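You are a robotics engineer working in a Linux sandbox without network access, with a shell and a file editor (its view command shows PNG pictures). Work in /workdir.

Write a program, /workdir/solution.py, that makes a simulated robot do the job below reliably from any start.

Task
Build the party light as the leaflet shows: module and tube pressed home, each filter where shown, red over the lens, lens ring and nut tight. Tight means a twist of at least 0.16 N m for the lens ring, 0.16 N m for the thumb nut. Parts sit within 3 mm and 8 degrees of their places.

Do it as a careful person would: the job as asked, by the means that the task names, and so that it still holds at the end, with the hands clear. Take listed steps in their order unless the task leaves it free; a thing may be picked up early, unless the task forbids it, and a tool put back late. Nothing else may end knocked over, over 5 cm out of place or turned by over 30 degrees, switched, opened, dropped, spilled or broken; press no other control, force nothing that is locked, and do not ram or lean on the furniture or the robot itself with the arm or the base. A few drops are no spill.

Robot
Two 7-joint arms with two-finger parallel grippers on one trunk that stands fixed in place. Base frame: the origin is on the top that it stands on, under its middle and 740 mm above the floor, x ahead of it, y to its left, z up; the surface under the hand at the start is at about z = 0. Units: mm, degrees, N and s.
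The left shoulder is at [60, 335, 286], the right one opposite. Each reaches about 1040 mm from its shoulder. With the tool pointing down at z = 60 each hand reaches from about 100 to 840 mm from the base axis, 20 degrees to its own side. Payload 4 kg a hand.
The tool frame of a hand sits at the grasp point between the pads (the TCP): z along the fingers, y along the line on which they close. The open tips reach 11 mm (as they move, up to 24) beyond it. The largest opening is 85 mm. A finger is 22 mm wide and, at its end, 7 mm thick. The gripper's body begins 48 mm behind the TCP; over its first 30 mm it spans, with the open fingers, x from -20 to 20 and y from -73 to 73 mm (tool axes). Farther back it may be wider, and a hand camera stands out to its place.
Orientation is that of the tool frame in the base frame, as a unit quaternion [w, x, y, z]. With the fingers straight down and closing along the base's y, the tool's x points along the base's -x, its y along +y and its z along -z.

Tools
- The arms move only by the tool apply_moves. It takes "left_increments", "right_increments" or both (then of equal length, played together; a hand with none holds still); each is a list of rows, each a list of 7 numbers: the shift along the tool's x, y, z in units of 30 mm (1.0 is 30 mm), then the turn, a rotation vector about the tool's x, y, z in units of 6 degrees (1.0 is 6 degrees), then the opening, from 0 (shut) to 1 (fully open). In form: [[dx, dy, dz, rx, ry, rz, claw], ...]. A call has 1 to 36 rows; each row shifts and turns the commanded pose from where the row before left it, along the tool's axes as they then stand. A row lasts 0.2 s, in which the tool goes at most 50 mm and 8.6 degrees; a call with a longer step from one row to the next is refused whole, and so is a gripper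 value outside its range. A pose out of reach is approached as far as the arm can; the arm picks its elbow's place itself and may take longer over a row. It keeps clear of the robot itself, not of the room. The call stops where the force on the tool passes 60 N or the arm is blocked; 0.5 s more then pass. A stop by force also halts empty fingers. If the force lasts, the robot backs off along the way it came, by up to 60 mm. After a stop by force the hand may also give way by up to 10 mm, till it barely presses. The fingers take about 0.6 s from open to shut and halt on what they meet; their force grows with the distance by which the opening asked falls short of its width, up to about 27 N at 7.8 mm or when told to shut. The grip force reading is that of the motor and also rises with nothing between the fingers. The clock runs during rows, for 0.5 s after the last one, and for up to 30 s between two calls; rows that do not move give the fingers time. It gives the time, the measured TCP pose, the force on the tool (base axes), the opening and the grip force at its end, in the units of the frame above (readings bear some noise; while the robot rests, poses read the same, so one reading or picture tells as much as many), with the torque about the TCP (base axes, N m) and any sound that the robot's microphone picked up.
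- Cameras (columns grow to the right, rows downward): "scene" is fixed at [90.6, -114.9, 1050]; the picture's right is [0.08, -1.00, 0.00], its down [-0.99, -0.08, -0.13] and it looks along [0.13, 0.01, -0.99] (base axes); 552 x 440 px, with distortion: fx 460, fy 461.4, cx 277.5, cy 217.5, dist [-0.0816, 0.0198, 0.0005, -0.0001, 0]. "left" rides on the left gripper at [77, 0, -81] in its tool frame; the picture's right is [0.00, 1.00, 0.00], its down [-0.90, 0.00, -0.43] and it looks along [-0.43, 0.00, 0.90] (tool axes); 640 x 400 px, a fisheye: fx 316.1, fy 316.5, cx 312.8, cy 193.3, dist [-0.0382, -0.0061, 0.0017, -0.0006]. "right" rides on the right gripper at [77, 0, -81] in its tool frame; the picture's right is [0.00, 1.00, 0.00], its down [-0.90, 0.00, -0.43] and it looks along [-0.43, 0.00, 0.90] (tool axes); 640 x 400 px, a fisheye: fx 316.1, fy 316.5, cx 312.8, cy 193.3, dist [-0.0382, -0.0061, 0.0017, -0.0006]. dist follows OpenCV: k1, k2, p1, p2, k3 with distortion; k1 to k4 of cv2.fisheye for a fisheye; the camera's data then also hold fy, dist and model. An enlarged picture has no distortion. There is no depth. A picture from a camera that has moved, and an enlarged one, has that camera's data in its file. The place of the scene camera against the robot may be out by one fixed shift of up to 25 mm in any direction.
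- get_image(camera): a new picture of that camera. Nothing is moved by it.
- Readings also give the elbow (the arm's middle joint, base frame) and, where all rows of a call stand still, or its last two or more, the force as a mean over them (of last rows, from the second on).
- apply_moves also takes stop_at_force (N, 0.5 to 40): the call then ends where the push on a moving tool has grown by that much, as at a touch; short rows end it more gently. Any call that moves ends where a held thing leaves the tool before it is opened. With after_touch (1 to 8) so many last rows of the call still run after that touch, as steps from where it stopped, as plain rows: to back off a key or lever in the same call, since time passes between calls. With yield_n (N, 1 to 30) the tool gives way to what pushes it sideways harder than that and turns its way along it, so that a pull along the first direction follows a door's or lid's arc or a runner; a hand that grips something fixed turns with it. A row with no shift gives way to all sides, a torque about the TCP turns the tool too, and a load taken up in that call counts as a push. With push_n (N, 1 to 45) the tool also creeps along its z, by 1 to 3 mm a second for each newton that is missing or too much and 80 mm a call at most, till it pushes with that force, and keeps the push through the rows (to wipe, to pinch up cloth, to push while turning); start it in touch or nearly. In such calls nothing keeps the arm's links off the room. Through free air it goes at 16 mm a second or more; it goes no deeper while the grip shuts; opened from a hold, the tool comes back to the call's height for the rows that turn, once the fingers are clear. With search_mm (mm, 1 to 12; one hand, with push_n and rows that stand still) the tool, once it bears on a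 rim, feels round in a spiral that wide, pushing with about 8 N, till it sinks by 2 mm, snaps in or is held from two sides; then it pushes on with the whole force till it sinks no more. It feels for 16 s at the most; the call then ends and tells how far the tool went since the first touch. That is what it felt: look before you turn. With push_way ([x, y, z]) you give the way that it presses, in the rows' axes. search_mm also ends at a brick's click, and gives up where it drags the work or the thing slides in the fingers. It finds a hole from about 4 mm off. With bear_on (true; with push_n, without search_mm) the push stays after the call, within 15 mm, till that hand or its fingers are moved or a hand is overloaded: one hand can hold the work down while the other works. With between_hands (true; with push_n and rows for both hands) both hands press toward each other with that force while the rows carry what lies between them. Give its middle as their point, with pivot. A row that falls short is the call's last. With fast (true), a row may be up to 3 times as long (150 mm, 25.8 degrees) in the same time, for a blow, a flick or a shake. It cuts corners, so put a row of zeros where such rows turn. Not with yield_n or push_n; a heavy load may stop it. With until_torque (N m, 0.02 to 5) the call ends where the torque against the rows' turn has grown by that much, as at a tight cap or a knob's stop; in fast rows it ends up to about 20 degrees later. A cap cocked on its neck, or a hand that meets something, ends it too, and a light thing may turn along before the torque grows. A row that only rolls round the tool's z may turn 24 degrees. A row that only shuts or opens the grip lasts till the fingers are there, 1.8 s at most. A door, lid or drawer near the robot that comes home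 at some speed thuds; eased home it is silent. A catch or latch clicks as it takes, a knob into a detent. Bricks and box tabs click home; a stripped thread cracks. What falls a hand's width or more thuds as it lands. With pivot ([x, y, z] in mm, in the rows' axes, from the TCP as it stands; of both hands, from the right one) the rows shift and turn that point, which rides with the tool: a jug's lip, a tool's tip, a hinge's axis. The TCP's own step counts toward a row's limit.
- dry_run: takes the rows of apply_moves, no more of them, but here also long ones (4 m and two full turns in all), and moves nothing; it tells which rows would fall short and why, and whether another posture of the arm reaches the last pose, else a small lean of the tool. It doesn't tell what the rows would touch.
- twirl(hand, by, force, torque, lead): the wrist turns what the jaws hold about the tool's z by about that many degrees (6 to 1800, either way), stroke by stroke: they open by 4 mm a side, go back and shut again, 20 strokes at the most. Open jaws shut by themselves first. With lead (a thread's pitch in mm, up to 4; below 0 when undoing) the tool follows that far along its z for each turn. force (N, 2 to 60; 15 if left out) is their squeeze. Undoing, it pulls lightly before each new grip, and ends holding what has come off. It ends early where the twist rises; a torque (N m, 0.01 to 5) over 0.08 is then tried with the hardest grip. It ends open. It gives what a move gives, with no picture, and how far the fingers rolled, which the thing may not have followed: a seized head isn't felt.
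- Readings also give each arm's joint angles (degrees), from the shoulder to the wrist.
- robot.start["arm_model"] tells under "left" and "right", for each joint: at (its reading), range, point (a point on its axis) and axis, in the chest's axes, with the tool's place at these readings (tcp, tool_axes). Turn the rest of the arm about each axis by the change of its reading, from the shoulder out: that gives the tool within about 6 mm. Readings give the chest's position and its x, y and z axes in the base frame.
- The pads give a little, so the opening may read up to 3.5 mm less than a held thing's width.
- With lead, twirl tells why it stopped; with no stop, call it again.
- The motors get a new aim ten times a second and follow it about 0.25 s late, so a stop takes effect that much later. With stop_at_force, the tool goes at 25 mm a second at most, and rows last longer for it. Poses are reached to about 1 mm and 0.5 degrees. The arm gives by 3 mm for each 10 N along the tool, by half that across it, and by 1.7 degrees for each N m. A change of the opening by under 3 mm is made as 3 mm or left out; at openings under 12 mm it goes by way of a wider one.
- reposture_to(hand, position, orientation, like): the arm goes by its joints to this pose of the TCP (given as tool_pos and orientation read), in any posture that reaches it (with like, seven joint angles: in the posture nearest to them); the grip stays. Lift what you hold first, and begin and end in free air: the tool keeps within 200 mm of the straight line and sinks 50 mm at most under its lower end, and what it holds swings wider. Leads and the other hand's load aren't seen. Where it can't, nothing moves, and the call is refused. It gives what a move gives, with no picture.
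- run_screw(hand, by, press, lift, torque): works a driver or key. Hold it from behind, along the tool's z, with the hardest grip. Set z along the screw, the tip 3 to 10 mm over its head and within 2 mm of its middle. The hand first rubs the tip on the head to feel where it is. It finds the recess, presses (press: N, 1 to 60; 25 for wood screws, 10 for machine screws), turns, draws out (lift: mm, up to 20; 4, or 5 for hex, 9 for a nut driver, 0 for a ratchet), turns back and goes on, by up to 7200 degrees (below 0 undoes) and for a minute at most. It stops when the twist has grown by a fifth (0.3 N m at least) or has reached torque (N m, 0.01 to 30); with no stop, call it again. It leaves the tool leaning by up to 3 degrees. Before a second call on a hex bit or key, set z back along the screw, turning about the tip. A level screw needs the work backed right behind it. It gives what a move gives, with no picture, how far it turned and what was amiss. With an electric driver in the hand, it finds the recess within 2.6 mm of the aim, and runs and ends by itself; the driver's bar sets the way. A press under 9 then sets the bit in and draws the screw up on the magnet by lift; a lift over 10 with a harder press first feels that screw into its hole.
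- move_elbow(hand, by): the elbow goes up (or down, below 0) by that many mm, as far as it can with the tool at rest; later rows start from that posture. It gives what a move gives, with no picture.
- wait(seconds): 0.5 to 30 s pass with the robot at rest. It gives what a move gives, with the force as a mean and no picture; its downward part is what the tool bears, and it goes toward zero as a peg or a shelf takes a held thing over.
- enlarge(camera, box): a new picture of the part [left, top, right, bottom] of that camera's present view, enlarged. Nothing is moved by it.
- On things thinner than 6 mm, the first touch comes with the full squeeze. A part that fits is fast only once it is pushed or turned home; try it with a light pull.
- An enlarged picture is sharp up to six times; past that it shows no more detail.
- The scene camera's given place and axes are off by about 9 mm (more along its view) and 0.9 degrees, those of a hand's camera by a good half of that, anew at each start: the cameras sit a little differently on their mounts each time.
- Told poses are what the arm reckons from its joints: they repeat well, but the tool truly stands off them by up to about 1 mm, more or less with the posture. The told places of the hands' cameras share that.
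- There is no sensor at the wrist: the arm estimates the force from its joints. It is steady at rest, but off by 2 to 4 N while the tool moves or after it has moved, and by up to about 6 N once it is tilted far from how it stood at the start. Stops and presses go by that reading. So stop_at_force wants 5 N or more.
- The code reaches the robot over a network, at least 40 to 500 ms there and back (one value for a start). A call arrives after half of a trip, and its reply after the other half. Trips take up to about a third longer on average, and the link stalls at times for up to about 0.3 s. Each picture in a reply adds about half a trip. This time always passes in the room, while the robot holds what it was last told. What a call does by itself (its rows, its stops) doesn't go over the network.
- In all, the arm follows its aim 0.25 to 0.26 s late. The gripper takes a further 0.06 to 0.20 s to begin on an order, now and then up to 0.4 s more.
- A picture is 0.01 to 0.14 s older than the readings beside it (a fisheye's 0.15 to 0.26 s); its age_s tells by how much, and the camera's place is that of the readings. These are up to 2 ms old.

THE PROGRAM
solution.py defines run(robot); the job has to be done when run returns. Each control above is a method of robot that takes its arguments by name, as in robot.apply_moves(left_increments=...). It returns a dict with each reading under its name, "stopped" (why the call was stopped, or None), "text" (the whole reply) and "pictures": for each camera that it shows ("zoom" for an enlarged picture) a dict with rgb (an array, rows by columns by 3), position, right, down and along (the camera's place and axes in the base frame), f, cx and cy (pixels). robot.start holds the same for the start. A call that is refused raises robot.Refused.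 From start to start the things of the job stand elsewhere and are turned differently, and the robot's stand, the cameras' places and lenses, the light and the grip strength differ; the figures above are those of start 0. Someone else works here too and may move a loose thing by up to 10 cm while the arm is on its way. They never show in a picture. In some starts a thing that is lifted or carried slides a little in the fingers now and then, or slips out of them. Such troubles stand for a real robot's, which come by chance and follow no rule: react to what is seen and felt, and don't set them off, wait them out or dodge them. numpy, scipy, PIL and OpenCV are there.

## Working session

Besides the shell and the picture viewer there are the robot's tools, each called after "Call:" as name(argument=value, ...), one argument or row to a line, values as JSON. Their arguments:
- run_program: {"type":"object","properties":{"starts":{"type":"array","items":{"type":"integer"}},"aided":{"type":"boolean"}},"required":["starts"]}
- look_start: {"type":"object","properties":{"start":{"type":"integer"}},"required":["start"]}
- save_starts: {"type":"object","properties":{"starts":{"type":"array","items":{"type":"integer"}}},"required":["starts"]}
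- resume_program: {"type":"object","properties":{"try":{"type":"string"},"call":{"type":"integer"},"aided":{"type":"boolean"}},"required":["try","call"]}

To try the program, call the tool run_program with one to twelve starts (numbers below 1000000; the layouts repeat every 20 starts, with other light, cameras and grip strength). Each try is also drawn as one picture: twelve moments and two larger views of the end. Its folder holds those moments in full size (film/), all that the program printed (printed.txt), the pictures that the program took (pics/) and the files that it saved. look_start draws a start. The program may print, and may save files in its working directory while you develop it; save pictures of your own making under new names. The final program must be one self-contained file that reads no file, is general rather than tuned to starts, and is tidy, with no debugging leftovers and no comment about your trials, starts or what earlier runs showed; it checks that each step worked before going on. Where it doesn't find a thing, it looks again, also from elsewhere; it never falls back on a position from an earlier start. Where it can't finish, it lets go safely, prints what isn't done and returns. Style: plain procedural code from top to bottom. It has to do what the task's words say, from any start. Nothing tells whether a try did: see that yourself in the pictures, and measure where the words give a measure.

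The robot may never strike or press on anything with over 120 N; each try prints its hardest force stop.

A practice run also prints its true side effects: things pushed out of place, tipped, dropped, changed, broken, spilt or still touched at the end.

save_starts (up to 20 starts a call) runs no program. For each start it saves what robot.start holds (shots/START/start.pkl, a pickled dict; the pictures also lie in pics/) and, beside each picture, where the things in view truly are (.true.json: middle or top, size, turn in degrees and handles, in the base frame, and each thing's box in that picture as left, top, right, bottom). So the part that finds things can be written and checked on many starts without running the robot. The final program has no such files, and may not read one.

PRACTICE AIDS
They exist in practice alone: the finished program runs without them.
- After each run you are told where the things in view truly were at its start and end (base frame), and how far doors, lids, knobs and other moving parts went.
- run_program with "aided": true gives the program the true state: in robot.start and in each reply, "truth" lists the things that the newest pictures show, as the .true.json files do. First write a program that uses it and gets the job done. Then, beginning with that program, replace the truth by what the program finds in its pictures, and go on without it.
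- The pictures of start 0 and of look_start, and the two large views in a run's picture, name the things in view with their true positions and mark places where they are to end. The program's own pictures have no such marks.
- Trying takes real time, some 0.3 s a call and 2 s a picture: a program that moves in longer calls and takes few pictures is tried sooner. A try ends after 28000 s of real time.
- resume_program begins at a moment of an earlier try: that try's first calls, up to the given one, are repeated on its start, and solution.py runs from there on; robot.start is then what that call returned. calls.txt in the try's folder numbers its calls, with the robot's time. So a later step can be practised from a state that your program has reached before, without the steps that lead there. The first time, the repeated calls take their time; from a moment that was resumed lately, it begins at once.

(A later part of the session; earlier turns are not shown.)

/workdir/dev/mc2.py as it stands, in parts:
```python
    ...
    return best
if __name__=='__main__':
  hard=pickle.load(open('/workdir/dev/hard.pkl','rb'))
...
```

Call:
run_program(
  starts=[52,53,54,55,56,57,58,59,60,61,62,63],
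  aided=false,
)

```text
start 52: the program ran to its end; ended at 879 s after 431 calls; force stops 0; side effects: none; picture: runs/053_start52/film.png
truly, at the start (base frame, mm): party light housing middle [197.0, 79.0, 66.0], turned -90.0 degrees; filter wheel middle [218.0, -214.0, 12.0], turned -98.0 degrees; red filter middle [43.0, -108.0, 9.0], turned -180.0 degrees; green filter middle [91.0, 43.0, 9.0], turned 179.0 degrees; blue filter middle [76.0, -56.0, 9.0], turned 71.0 degrees; yellow filter middle [144.0, -57.0, 9.0], turned 12.0 degrees; led module middle [337.0, 250.0, 12.0], turned -52.0 degrees; lens tube middle [315.0, -65.0, 21.0], turned 150.0 degrees; lens ring middle [317.0, 76.0, 8.0], turned 91.0 degrees; thumb nut middle [244.0, 257.0, 8.0], turned 47.0 degrees; leaflet middle [514.0, 55.0, 133.0], turned -89.0 degrees; lamp holder block middle [145.0, 220.0, 8.0], turned -90.0 degrees
truly, at the end (base frame, mm): party light housing middle [197.0, 79.0, 66.0], turned -90.0 degrees; filter wheel middle [197.0, 67.0, 109.0], turned 0.0 degrees; red filter middle [197.0, 116.0, 106.0], turned 100.0 degrees; green filter middle [146.0, 67.0, 106.0], turned 39.0 degrees; blue filter middle [197.0, 16.0, 106.0], turned 61.0 degrees; yellow filter middle [247.0, 67.0, 106.0], turned 82.0 degrees; lens tube middle [197.0, 117.0, 61.0], turned 94.0 degrees; lens ring middle [197.0, 117.0, 82.0], turned -6.0 degrees; thumb nut middle [197.0, 67.0, 129.0], turned 137.0 degrees; turntable plinth middle [220.0, -690.0, 29.0], turned -90.0 degrees; platter middle [203.0, -435.0, 20.0], turned -90.0 degrees; arm rest middle [220.0, -890.0, 41.0], turned -90.0 degrees
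Setback: the tube is not where it was

start 53: the program ran to its end; ended at 896 s after 396 calls; force stops 0; side effects: none; picture: runs/053_start53/film.png
truly, at the start (base frame, mm): party light housing middle [277.0, -83.0, 66.0], turned 91.0 degrees; filter wheel middle [311.0, -267.0, 12.0], turned 90.0 degrees; red filter middle [430.0, -10.0, 9.0], turned 152.0 degrees; green filter middle [374.0, 34.0, 9.0], turned 166.0 degrees; blue filter middle [153.0, -31.0, 9.0], turned -26.0 degrees; yellow filter middle [133.0, -279.0, 9.0], turned 27.0 degrees; led module middle [273.0, 223.0, 12.0], turned -66.0 degrees; lens tube middle [291.0, 88.0, 21.0], turned -139.0 degrees; lens ring middle [90.0, 202.0, 8.0], turned 98.0 degrees; thumb nut middle [354.0, 182.0, 8.0], turned 30.0 degrees; leaflet middle [570.0, -58.0, 133.0], turned -91.0 degrees; lamp holder block middle [195.0, 70.0, 8.0], turned -90.0 degrees
truly, at the end (base frame, mm): party light housing middle [277.0, -83.0, 66.0], turned 91.0 degrees; filter wheel middle [277.0, -71.0, 109.0], turned -180.0 degrees; red filter middle [278.0, -121.0, 106.0], turned 33.0 degrees; green filter middle [327.0, -70.0, 106.0], turned 78.0 degrees; blue filter middle [277.0, -21.0, 106.0], turned -145.0 degrees; yellow filter middle [228.0, -71.0, 106.0], turned 178.0 degrees; led module middle [278.0, -121.0, 55.0], turned 2.0 degrees; lens tube middle [278.0, -121.0, 61.0], turned 30.0 degrees; lens ring middle [278.0, -121.0, 82.0], turned -52.0 degrees; thumb nut middle [277.0, -71.0, 129.0], turned -59.0 degrees; platter middle [253.0, -585.0, 20.0], turned -90.0 degrees; turntable plinth middle [270.0, -840.0, 29.0], turned -90.0 degrees

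start 54: the program ran to its end; ended at 1064 s after 528 calls; force stops 0; side effects: none; picture: runs/053_start54/film.png
truly, at the start (base frame, mm): party light housing middle [283.0, -100.0, 66.0], turned -164.0 degrees; filter wheel middle [395.0, -270.0, 12.0], turned -90.0 degrees; red filter middle [318.0, 84.0, 9.0], turned 101.0 degrees; green filter middle [399.0, 174.0, 9.0], turned -164.0 degrees; blue filter middle [430.0, 11.0, 9.0], turned 22.0 degrees; yellow filter middle [409.0, -417.0, 9.0], turned 10.0 degrees; led module middle [115.0, -25.0, 12.0], turned -128.0 degrees; lens tube middle [95.0, -115.0, 21.0], turned 62.0 degrees; lens ring middle [217.0, 162.0, 8.0], turned 79.0 degrees; thumb nut middle [241.0, 289.0, 8.0], turned 44.0 degrees; leaflet middle [592.0, -73.0, 133.0], turned -90.0 degrees; lamp holder block middle [245.0, 70.0, 8.0], turned -90.0 degrees
truly, at the end (base frame, mm): party light housing middle [283.0, -100.0, 66.0], turned -164.0 degrees; filter wheel middle [271.0, -103.0, 109.0], turned -164.0 degrees; red filter middle [320.0, -89.0, 106.0], turned 117.0 degrees; green filter middle [257.0, -55.0, 106.0], turned -78.0 degrees; blue filter middle [223.0, -117.0, 106.0], turned -143.0 degrees; yellow filter middle [285.0, -151.0, 106.0], turned -63.0 degrees; lens tube middle [319.0, -89.0, 61.0], turned 87.0 degrees; lens ring middle [319.0, -89.0, 82.0], turned -100.0 degrees; thumb nut middle [271.0, -103.0, 129.0], turned 109.0 degrees; platter middle [303.0, -585.0, 20.0], turned -90.0 degrees
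Setback: the left arm stopped: stopped in row 8 (left hand): the held thing left the tool; the commanded pose is now the measured one
Setback: the module had to be moved into the open
Setback: the wheel was missed
Setback: the right arm stopped: stopped (right hand): the held thing left the tool; the commanded pose is now the measured one

start 55: the program ran to its end; ended at 947 s after 454 calls; force stops 0; side effects: none; picture: runs/053_start55/film.png
truly, at the start (base frame, mm): party light housing middle [245.0, -80.0, 66.0], turned -90.0 degrees; filter wheel middle [353.0, -322.0, 12.0], turned -89.0 degrees; red filter middle [113.0, -194.0, 9.0], turned -113.0 degrees; green filter middle [300.0, 108.0, 9.0], turned -63.0 degrees; blue filter middle [393.0, -96.0, 9.0], turned -137.0 degrees; yellow filter middle [205.0, -304.0, 9.0], turned -9.0 degrees; led module middle [145.0, -132.0, 12.0], turned 86.0 degrees; lens tube middle [175.0, 150.0, 21.0], turned -62.0 degrees; lens ring middle [309.0, 242.0, 8.0], turned -20.0 degrees; thumb nut middle [349.0, 5.0, 8.0], turned 18.0 degrees; leaflet middle [551.0, 29.0, 133.0], turned -87.0 degrees; pitch knob middle [355.0, -500.0, 9.0], turned -90.0 degrees; volume knob middle [385.0, -540.0, 9.0], turned -90.0 degrees; lamp holder block middle [195.0, 70.0, 8.0], turned -90.0 degrees; idler wheel middle [390.0, -600.0, 8.0], turned -90.0 degrees
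truly, at the end (base frame, mm): party light housing middle [249.0, -131.0, 66.0], turned -88.0 degrees; filter wheel middle [249.0, -143.0, 109.0], turned 93.0 degrees; red filter middle [247.0, -93.0, 106.0], turned 180.0 degrees; green filter middle [199.0, -145.0, 106.0], turned 120.0 degrees; blue filter middle [252.0, -193.0, 106.0], turned 136.0 degrees; yellow filter middle [299.0, -141.0, 106.0], turned -8.0 degrees; led module middle [247.0, -93.0, 55.0], turned 61.0 degrees; lens tube middle [247.0, -93.0, 61.0], turned -54.0 degrees; lens ring middle [247.0, -93.0, 82.0], turned -122.0 degrees; thumb nut middle [249.0, -143.0, 129.0], turned 92.0 degrees; platter middle [253.0, -585.0, 20.0], turned -90.0 degrees; turntable plinth middle [270.0, -840.0, 29.0], turned -90.0 degrees
Setback: the housing is not where it was

start 56: the program ran to its end; ended at 837 s after 412 calls; force stops 0; side effects: none; picture: runs/053_start56/film.png
truly, at the start (base frame, mm): party light housing middle [376.0, -527.0, 66.0], turned 0.0 degrees; filter wheel middle [531.0, -329.0, 12.0], turned 151.0 degrees; red filter middle [235.0, -155.0, 9.0], turned 36.0 degrees; green filter middle [322.0, -113.0, 9.0], turned 93.0 degrees; blue filter middle [621.0, -498.0, 9.0], turned -157.0 degrees; yellow filter middle [573.0, -560.0, 9.0], turned 32.0 degrees; led module middle [239.0, -53.0, 12.0], turned 49.0 degrees; lens tube middle [341.0, -250.0, 21.0], turned 156.0 degrees; lens ring middle [74.0, -128.0, 8.0], turned -89.0 degrees; thumb nut middle [276.0, -225.0, 8.0], turned 20.0 degrees; leaflet middle [558.0, -50.0, 133.0], turned -45.0 degrees; platter middle [699.0, -624.0, 20.0], turned -45.0 degrees; pitch knob middle [711.0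, -491.0, 9.0], turned -45.0 degrees
truly, at the end (base frame, mm): party light housing middle [376.0, -527.0, 66.0], turned 0.0 degrees; filter wheel middle [388.0, -527.0, 109.0], turned -89.0 degrees; red filter middle [338.0, -528.0, 106.0], turned 37.0 degrees; green filter middle [389.0, -576.0, 106.0], turned 7.0 degrees; blue filter middle [438.0, -526.0, 106.0], turned -156.0 degrees; yellow filter middle [388.0, -476.0, 106.0], turned 123.0 degrees; led module middle [338.0, -527.0, 55.0], turned 74.0 degrees; lens tube middle [338.0, -527.0, 61.0], turned -5.0 degrees; lens ring middle [338.0, -527.0, 82.0], turned -76.0 degrees; thumb nut middle [388.0, -527.0, 129.0], turned 41.0 degrees; leaflet middle [558.0, -50.0, 133.0], turned -45.0 degrees

start 57: the program ran to its end; ended at 890 s after 426 calls; force stops 0; side effects: none; picture: runs/053_start57/film.png
truly, at the start (base frame, mm): party light housing middle [413.0, 28.0, 66.0], turned 83.0 degrees; filter wheel middle [398.0, -276.0, 12.0], turned -114.0 degrees; red filter middle [95.0, -106.0, 9.0], turned -36.0 degrees; green filter middle [139.0, 168.0, 9.0], turned 95.0 degrees; blue filter middle [209.0, 63.0, 9.0], turned 107.0 degrees; yellow filter middle [285.0, -86.0, 9.0], turned -61.0 degrees; led module middle [168.0, -49.0, 12.0], turned 10.0 degrees; lens tube middle [294.0, 257.0, 21.0], turned -22.0 degrees; lens ring middle [282.0, 92.0, 8.0], turned -117.0 degrees; thumb nut middle [420.0, 333.0, 8.0], turned 25.0 degrees; lamp holder block middle [245.0, 170.0, 8.0], turned -90.0 degrees; leaflet middle [613.0, -5.0, 133.0], turned -91.0 degrees
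truly, at the end (base frame, mm): party light housing middle [413.0, 28.0, 66.0], turned 83.0 degrees; filter wheel middle [414.0, 40.0, 109.0], turned 83.0 degrees; red filter middle [408.0, -9.0, 106.0], turned -175.0 degrees; green filter middle [464.0, 34.0, 106.0], turned 88.0 degrees; blue filter middle [421.0, 89.0, 106.0], turned -172.0 degrees; yellow filter middle [365.0, 46.0, 106.0], turned -35.0 degrees; led module middle [408.0, -10.0, 55.0], turned -36.0 degrees; lens tube middle [408.0, -10.0, 61.0], turned -158.0 degrees; lens ring middle [408.0, -10.0, 82.0], turned -44.0 degrees; thumb nut middle [414.0, 40.0, 129.0], turned -70.0 degrees; turntable plinth middle [320.0, -740.0, 29.0], turned -90.0 degrees; platter middle [303.0, -485.0, 20.0], turned -90.0 degrees
Setback: the left arm stopped: stopped in row 6 (left hand): the held thing left the tool; the commanded pose is now the measured one

start 58: the program ran to its end; ended at 840 s after 415 calls; force stops 0; side effects: none; picture: runs/053_start58/film.png
truly, at the start (base frame, mm): party light housing middle [328.0, -21.0, 66.0], turned -174.0 degrees; filter wheel middle [381.0, -210.0, 12.0], turned 108.0 degrees; red filter middle [188.0, -138.0, 9.0], turned 174.0 degrees; green filter middle [434.0, 93.0, 9.0], turned 65.0 degrees; blue filter middle [256.0, -236.0, 9.0], turned 99.0 degrees; yellow filter middle [187.0, -244.0, 9.0], turned 113.0 degrees; led module middle [232.0, 239.0, 12.0], turned -178.0 degrees; lens tube middle [465.0, 253.0, 21.0], turned -126.0 degrees; lens ring middle [305.0, 302.0, 8.0], turned -176.0 degrees; thumb nut middle [168.0, 65.0, 8.0], turned 105.0 degrees; leaflet middle [614.0, -1.0, 133.0], turned -91.0 degrees;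 pitch knob middle [405.0, -400.0, 9.0], turned -90.0 degrees; volume knob middle [435.0, -440.0, 9.0], turned -90.0 degrees; lamp holder block middle [245.0, 170.0, 8.0], turned -90.0 degrees; platter middle [303.0, -485.0, 20.0], turned -90.0 degrees; idler wheel middle [440.0, -500.0, 8.0], turned -90.0 degrees
truly, at the end (base frame, mm): party light housing middle [328.0, -21.0, 66.0], turned -174.0 degrees; filter wheel middle [316.0, -22.0, 109.0], turned -174.0 degrees; red filter middle [366.0, -17.0, 106.0], turned 177.0 degrees; green filter middle [311.0, 28.0, 106.0], turned 161.0 degrees; blue filter middle [267.0, -28.0, 106.0], turned -75.0 degrees; yellow filter middle [321.0, -72.0, 106.0], turned 29.0 degrees; led module middle [366.0, -17.0, 55.0], turned -33.0 degrees; lens tube middle [366.0, -17.0, 61.0], turned -136.0 degrees; lens ring middle [366.0, -17.0, 82.0], turned -1.0 degrees; thumb nut middle [316.0, -22.0, 129.0], turned 98.0 degrees; turntable plinth middle [320.0, -740.0, 29.0], turned -90.0 degrees; platter middle [303.0, -485.0, 20.0], turned -90.0 degrees

start 59: the program ran to its end; ended at 984 s after 429 calls; force stops 0; side effects: none; picture: runs/053_start59/film.png
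truly, at the start (base frame, mm): party light housing middle [215.0, 38.0, 66.0], turned -5.0 degrees; filter wheel middle [403.0, -168.0, 12.0], turned 77.0 degrees; red filter middle [401.0, 1.0, 9.0], turned -53.0 degrees; green filter middle [178.0, 150.0, 9.0], turned 65.0 degrees; blue filter middle [263.0, -167.0, 9.0], turned 170.0 degrees; yellow filter middle [257.0, -242.0, 9.0], turned 24.0 degrees; led module middle [157.0, -91.0, 12.0], turned -72.0 degrees; lens tube middle [249.0, 358.0, 21.0], turned -105.0 degrees; lens ring middle [347.0, 131.0, 8.0], turned -36.0 degrees; thumb nut middle [360.0, 264.0, 8.0], turned 123.0 degrees; lamp holder block middle [245.0, 170.0, 8.0], turned -90.0 degrees; leaflet middle [608.0, -50.0, 133.0], turned -90.0 degrees; pitch knob middle [405.0, -400.0, 9.0], turned -90.0 degrees; volume knob middle [435.0, -440.0, 9.0], turned -90.0 degrees; platter middle [303.0, -485.0, 20.0], turned -90.0 degrees
truly, at the end (base frame, mm): party light housing middle [215.0, 38.0, 66.0], turned -5.0 degrees; filter wheel middle [227.0, 37.0, 109.0], turned 176.0 degrees; red filter middle [177.0, 41.0, 106.0], turned 122.0 degrees; green filter middle [223.0, -14.0, 106.0], turned -100.0 degrees; blue filter middle [277.0, 33.0, 106.0], turned 165.0 degrees; yellow filter middle [231.0, 87.0, 106.0], turned 110.0 degrees; led module middle [177.0, 41.0, 55.0], turned -93.0 degrees; lens tube middle [177.0, 41.0, 61.0], turned 110.0 degrees; lens ring middle [177.0, 41.0, 82.0], turned -57.0 degrees; thumb nut middle [227.0, 37.0, 129.0], turned -63.0 degrees; turntable plinth middle [320.0, -740.0, 29.0], turned -90.0 degrees; platter middle [303.0, -485.0, 20.0], turned -90.0 degrees

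start 60: the program ran to its end; ended at 841 s after 413 calls; force stops 0; side effects: none; picture: runs/053_start60/film.png
truly, at the start (base frame, mm): party light housing middle [391.0, 34.0, 66.0], turned 23.0 degrees; filter wheel middle [290.0, -392.0, 12.0], turned -15.0 degrees; red filter middle [177.0, -236.0, 9.0], turned 15.0 degrees; green filter middle [378.0, -256.0, 9.0], turned 138.0 degrees; blue filter middle [243.0, -230.0, 9.0], turned -136.0 degrees; yellow filter middle [203.0, -60.0, 9.0], turned 16.0 degrees; led module middle [142.0, 150.0, 12.0], turned 93.0 degrees; lens tube middle [282.0, -141.0, 21.0], turned -79.0 degrees; lens ring middle [276.0, 205.0, 8.0], turned 2.0 degrees; thumb nut middle [321.0, 270.0, 8.0], turned -73.0 degrees; leaflet middle [611.0, -153.0, 133.0], turned -90.0 degrees; lamp holder block middle [245.0, 70.0, 8.0], turned -90.0 degrees; pitch knob middle [405.0, -500.0, 9.0], turned -90.0 degrees; volume knob middle [435.0, -540.0, 9.0], turned -90.0 degrees
truly, at the end (base frame, mm): party light housing middle [391.0, 34.0, 66.0], turned 23.0 degrees; filter wheel middle [402.0, 39.0, 109.0], turned -157.0 degrees; red filter middle [355.0, 19.0, 106.0], turned -143.0 degrees; green filter middle [421.0, -7.0, 106.0], turned 71.0 degrees; blue filter middle [448.0, 58.0, 106.0], turned -114.0 degrees; yellow filter middle [383.0, 85.0, 106.0], turned 128.0 degrees; led module middle [356.0, 20.0, 55.0], turned 132.0 degrees; lens tube middle [356.0, 20.0, 61.0], turned 87.0 degrees; lens ring middle [356.0, 20.0, 82.0], turned 9.0 degrees; thumb nut middle [402.0, 39.0, 129.0], turned 120.0 degrees; platter middle [303.0, -585.0, 20.0], turned -90.0 degrees

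start 61: the program ran to its end; ended at 1024 s after 481 calls; force stops 0; side effects: none; picture: runs/053_start61/film.png
truly, at the start (base frame, mm): party light housing middle [264.0, 35.0, 66.0], turned -5.0 degrees; filter wheel middle [387.0, -151.0, 12.0], turned -101.0 degrees; red filter middle [184.0, -321.0, 9.0], turned -81.0 degrees; green filter middle [399.0, 153.0, 9.0], turned 71.0 degrees; blue filter middle [173.0, -136.0, 9.0], turned 126.0 degrees; yellow filter middle [255.0, -149.0, 9.0], turned -130.0 degrees; led module middle [240.0, -70.0, 12.0], turned 75.0 degrees; lens tube middle [394.0, 78.0, 21.0], turned 109.0 degrees; lens ring middle [416.0, 307.0, 8.0], turned 87.0 degrees; thumb nut middle [334.0, 173.0, 8.0], turned -101.0 degrees; leaflet middle [600.0, 22.0, 133.0], turned -88.0 degrees; pitch knob middle [405.0, -400.0, 9.0], turned -90.0 degrees; volume knob middle [435.0, -440.0, 9.0], turned -90.0 degrees; lamp holder block middle [245.0, 170.0, 8.0], turned -90.0 degrees; idler wheel middle [440.0, -500.0, 8.0], turned -90.0 degrees; platter middle [303.0, -485.0, 20.0], turned -90.0 degrees
truly, at the end (base frame, mm): party light housing middle [264.0, 35.0, 66.0], turned -5.0 degrees; filter wheel middle [276.0, 34.0, 109.0], turned 85.0 degrees; red filter middle [226.0, 39.0, 106.0], turned 75.0 degrees; green filter middle [272.0, -16.0, 106.0], turned -13.0 degrees; blue filter middle [326.0, 30.0, 106.0], turned 121.0 degrees; yellow filter middle [280.0, 84.0, 106.0], turned -44.0 degrees; led module middle [226.0, 38.0, 55.0], turned -125.0 degrees; lens tube middle [227.0, 39.0, 61.0], turned -73.0 degrees; lens ring middle [227.0, 39.0, 82.0], turned 75.0 degrees; thumb nut middle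 [276.0, 34.0, 129.0], turned 64.0 degrees; turntable plinth middle [320.0, -740.0, 29.0], turned -90.0 degrees; platter middle [303.0, -485.0, 20.0], turned -90.0 degrees
Setback: the left arm stopped: stopped in row 5 (left hand): the held thing left the tool; the commanded pose is now the measured one
Setback: the left arm stopped: stopped in row 5 (left hand): the held thing left the tool; the commanded pose is now the measured one
Setback: the wheel is not where it was
Setback: the left arm stopped: stopped (left hand): the held thing left the tool; the commanded pose is now the measured one

start 62: the program ran to its end; ended at 841 s after 405 calls; force stops 0; side effects: none; picture: runs/053_start62/film.png
truly, at the start (base frame, mm): party light housing middle [343.0, 38.0, 66.0], turned -17.0 degrees; filter wheel middle [419.0, -200.0, 12.0], turned 178.0 degrees; red filter middle [474.0, -89.0, 9.0], turned -119.0 degrees; green filter middle [364.0, 233.0, 9.0], turned -106.0 degrees; blue filter middle [150.0, -318.0, 9.0], turned -30.0 degrees; yellow filter middle [159.0, -139.0, 9.0], turned 6.0 degrees; led module middle [399.0, 298.0, 12.0], turned -87.0 degrees; lens tube middle [286.0, -92.0, 21.0], turned -71.0 degrees; lens ring middle [203.0, 88.0, 8.0], turned 78.0 degrees; thumb nut middle [210.0, -41.0, 8.0], turned -14.0 degrees; leaflet middle [609.0, 20.0, 133.0], turned -90.0 degrees; lamp holder block middle [245.0, 170.0, 8.0], turned -90.0 degrees; pitch knob middle [405.0, -400.0, 9.0], turned -90.0 degrees; volume knob middle [435.0, -440.0, 9.0], turned -90.0 degrees; idler wheel middle [440.0, -500.0, 8.0], turned -90.0 degrees; platter middle [303.0, -485.0, 20.0], turned -90.0 degrees
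truly, at the end (base frame, mm): party light housing middle [343.0, 38.0, 66.0], turned -18.0 degrees; filter wheel middle [354.0, 34.0, 109.0], turned -17.0 degrees; red filter middle [306.0, 49.0, 106.0], turned 14.0 degrees; green filter middle [340.0, -14.0, 106.0], turned 146.0 degrees; blue filter middle [402.0, 19.0, 106.0], turned -67.0 degrees; yellow filter middle [369.0, 82.0, 106.0], turned 78.0 degrees; led module middle [307.0, 49.0, 55.0], turned -106.0 degrees; lens tube middle [307.0, 49.0, 61.0], turned 176.0 degrees; lens ring middle [307.0, 49.0, 82.0], turned 54.0 degrees; thumb nut middle [354.0, 34.0, 129.0], turned 79.0 degrees; turntable plinth middle [320.0, -740.0, 29.0], turned -90.0 degrees; platter middle [303.0, -485.0, 20.0], turned -90.0 degrees

start 63: the program ran to its end; ended at 848 s after 408 calls; force stops 0; side effects: none; picture: runs/053_start63/film.png
truly, at the start (base frame, mm): party light housing middle [386.0, 161.0, 66.0], turned -13.0 degrees; filter wheel middle [414.0, -161.0, 12.0], turned -135.0 degrees; red filter middle [154.0, -241.0, 9.0], turned -24.0 degrees; green filter middle [356.0, 279.0, 9.0], turned 48.0 degrees; blue filter middle [248.0, 15.0, 9.0], turned -103.0 degrees; yellow filter middle [219.0, 131.0, 9.0], turned 174.0 degrees; led module middle [451.0, 395.0, 12.0], turned -64.0 degrees; lens tube middle [314.0, 392.0, 21.0], turned 149.0 degrees; lens ring middle [427.0, 314.0, 8.0], turned -143.0 degrees; thumb nut middle [216.0, 201.0, 8.0], turned -120.0 degrees; leaflet middle [609.0, 179.0, 133.0], turned -89.0 degrees; lamp holder block middle [245.0, 270.0, 8.0], turned -90.0 degrees; pitch knob middle [405.0, -300.0, 9.0], turned -90.0 degrees
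truly, at the end (base frame, mm): party light housing middle [386.0, 161.0, 66.0], turned -13.0 degrees; filter wheel middle [398.0, 159.0, 109.0], turned 168.0 degrees; red filter middle [349.0, 169.0, 106.0], turned 164.0 degrees; green filter middle [387.0, 109.0, 106.0], turned 66.0 degrees; blue filter middle [447.0, 148.0, 106.0], turned -116.0 degrees; yellow filter middle [409.0, 208.0, 106.0], turned -149.0 degrees; led module middle [349.0, 170.0, 55.0], turned -90.0 degrees; lens tube middle [349.0, 170.0, 61.0], turned 25.0 degrees; lens ring middle [349.0, 170.0, 82.0], turned -155.0 degrees; thumb nut middle [398.0, 159.0, 129.0], turned 38.0 degrees; turntable plinth middle [320.0, -640.0, 29.0], turned -90.0 degrees; handle stem middle [-222.0, 526.0, 17.0], turned 65.0 degrees
```

View /workdir/runs/053_start54/film.png

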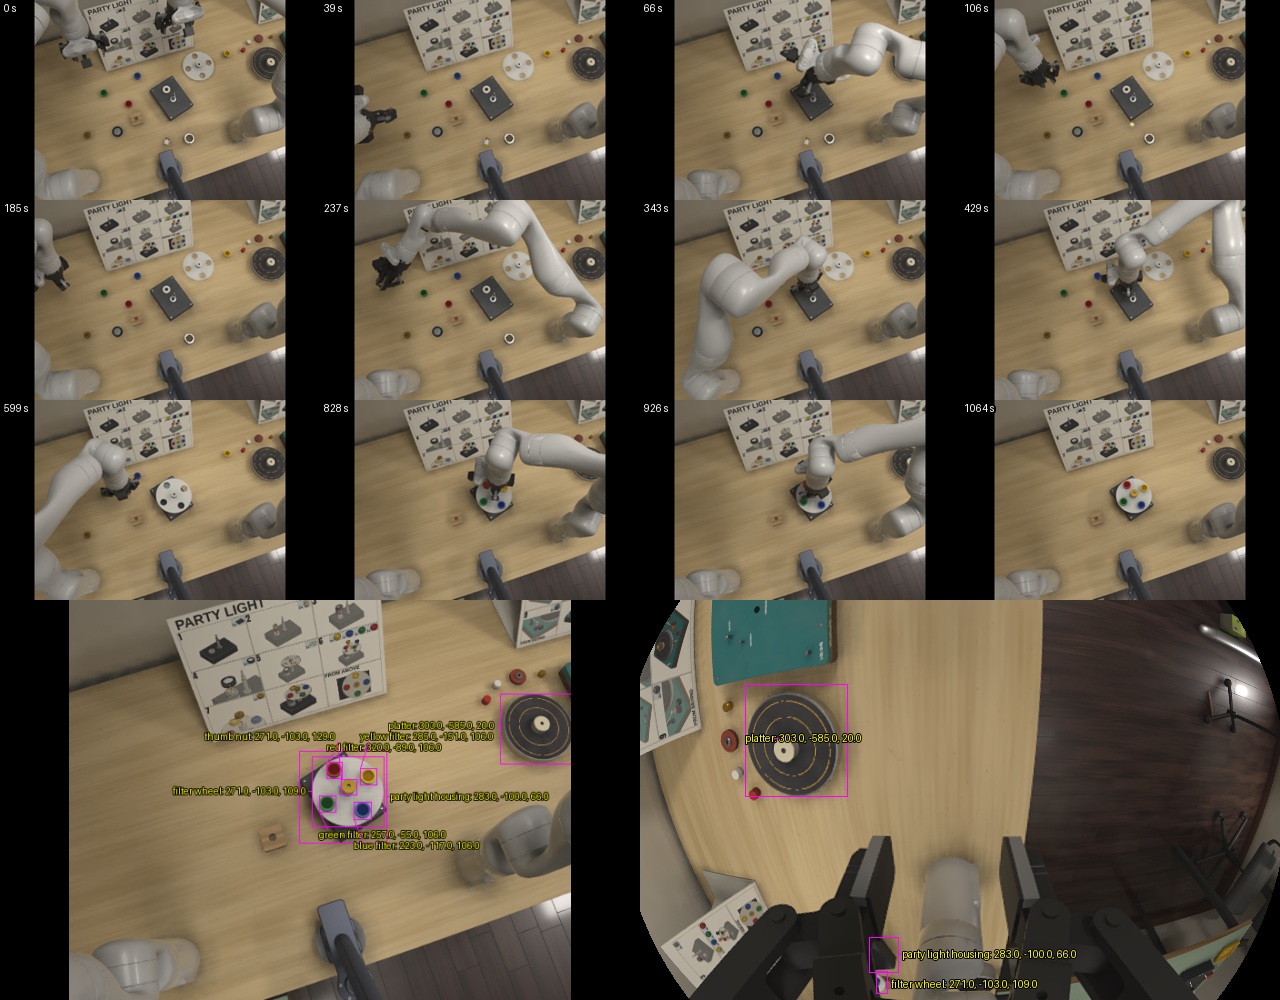

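View /workdir/runs/053_start55/film.png

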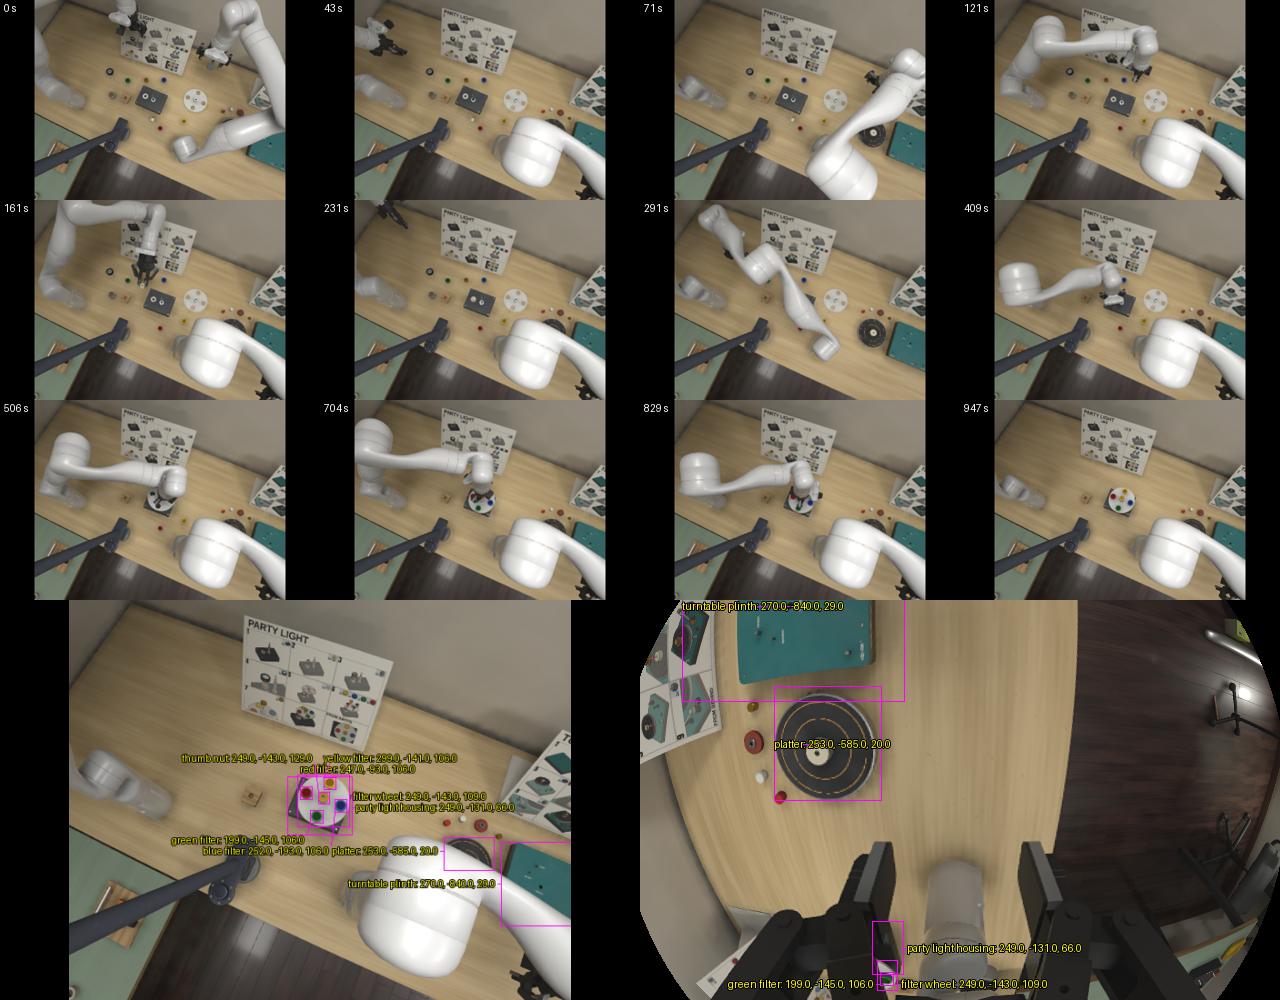

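```bash
cd /workdir; ls runs/053_start54 runs/053_start54/film; ls runs/053_start54/pics | wc -l; head -20 runs/053_start54/calls.txt; for s in 52 53 54 55 56 57 58 59 60 61 62 63; do echo "== $s"; grep -n -i -E "snap|pop|thud|crack|left the tool" runs/053_start$s/calls.txt | cut -c1-160; done
```

```text
runs/053_start54:
calls.txt
film
film.png
pics
printed.txt
solution.py

runs/053_start54/film:
00_0s.png
01_39s.png
02_66s.png
03_106s.png
04_185s.png
05_237s.png
06_343s.png
07_429s.png
08_599s.png
09_828s.png
10_926s.png
11_1064s.png
174
1 1.4 s apply_moves
2 1.4 s get_image
3 2.7 s apply_moves
4 2.8 s get_image
5 8.7 s reposture_to
6 13.1 s reposture_to
7 13.8 s apply_moves
8 18.2 s reposture_to
9 22.5 s reposture_to
10 23.2 s apply_moves
11 25.8 s reposture_to
12 28.5 s reposture_to
13 29.7 s apply_moves
14 30.4 s apply_moves
15 30.4 s enlarge
16 32.4 s get_image
17 34.4 s enlarge
18 36.5 s enlarge
19 38.5 s enlarge
20 38.7 s enlarge
== 52
== 53
== 54
== 55
== 56
== 57
== 58
== 59
== 60
== 61
== 62
== 63
```

```bash
cd /workdir; ls runs/053_start54/pics | head -100 | tr '\n' ' '; cat > dev/sheet.py <<'EOF'
import sys,glob,cv2,numpy as np
def sheet(fs,out,w=250,n=6):
    ims=[]
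    for f in fs:
        im=cv2.imread(f);s=w/max(im.shape[:2]);im=cv2.resize(im,None,fx=s,fy=s,interpolation=cv2.INTER_AREA)
        c=np.zeros((w,w,3),np.uint8);c[:im.shape[0],:im.shape[1]]=im[:w,:w];cv2.putText(c,f.split('/')[-3][-2:]+' '+f.split('/')[-1][:8],(3,16),0,.5,(255,0,255),2);ims.append(c)
    while len(ims)%n:ims.append(0*ims[0])
    cv2.imwrite(out,np.vstack([np.hstack(ims[i:i+n]) for i in range(0,len(ims),n)]))
if __name__=='__main__':
    fs=sorted(f for f in glob.glob(f'/workdir/runs/{sys.argv[1]}/pics/*') if f[-4:] in('.png','.jpg'))
    sheet(fs[int(sys.argv[2]):int(sys.argv[3])],sys.argv[4])
EOF
python3 dev/sheet.py 053_start54 18 48 pics/b54.png; python3 dev/sheet.py 053_start52 18 42 pics/b52.png
```

```text
000_left.json 000_left.png 000_right.json 000_right.png 000_scene.json 000_scene.png 002_left.json 002_left.png 004_right.json 004_right.png 019_zoom.json 019_zoom.png 020_left.json 020_left.png 021_zoom.json 021_zoom.png 023_zoom.json 023_zoom.png 024_zoom.json 024_zoom.png 025_zoom.json 025_zoom.png 026_zoom.json 026_zoom.png 027_zoom.json 027_zoom.png 028_zoom.json 028_zoom.png 030_zoom.json 030_zoom.png 031_zoom.json 031_zoom.png 032_zoom.json 032_zoom.png 033_zoom.json 033_zoom.png 034_zoom.json 034_zoom.png 035_zoom.json 035_zoom.png 040_left.json 040_left.png 041_zoom.json 041_zoom.png 042_zoom.json 042_zoom.png 043_zoom.json 043_zoom.png 054_zoom.json 054_zoom.png 055_right.json 055_right.png 056_zoom.json 056_zoom.png 057_zoom.json 057_zoom.png 062_right.json 062_right.png 063_zoom.json 063_zoom.png 074_zoom.json 074_zoom.png 093_right.json 093_right.png 094_zoom.json 094_zoom.png 106_zoom.json 106_zoom.png 124_left.json 124_left.png 125_zoom.json 125_zoom.png 136_zoom.json 136_zoom.png 144_zoom.json 144_zoom.png 160_zoom.json 160_zoom.png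 170_zoom.json 170_zoom.png 171_zoom.json 171_zoom.png 192_zoom.json 192_zoom.png 199_zoom.json 199_zoom.png 200_zoom.json 200_zoom.png 225_zoom.json 225_zoom.png 233_zoom.json 233_zoom.png 234_zoom.json 234_zoom.png 242_zoom.json 242_zoom.png 246_zoom.json 246_zoom.png 303_zoom.json 303_zoom.png 
```

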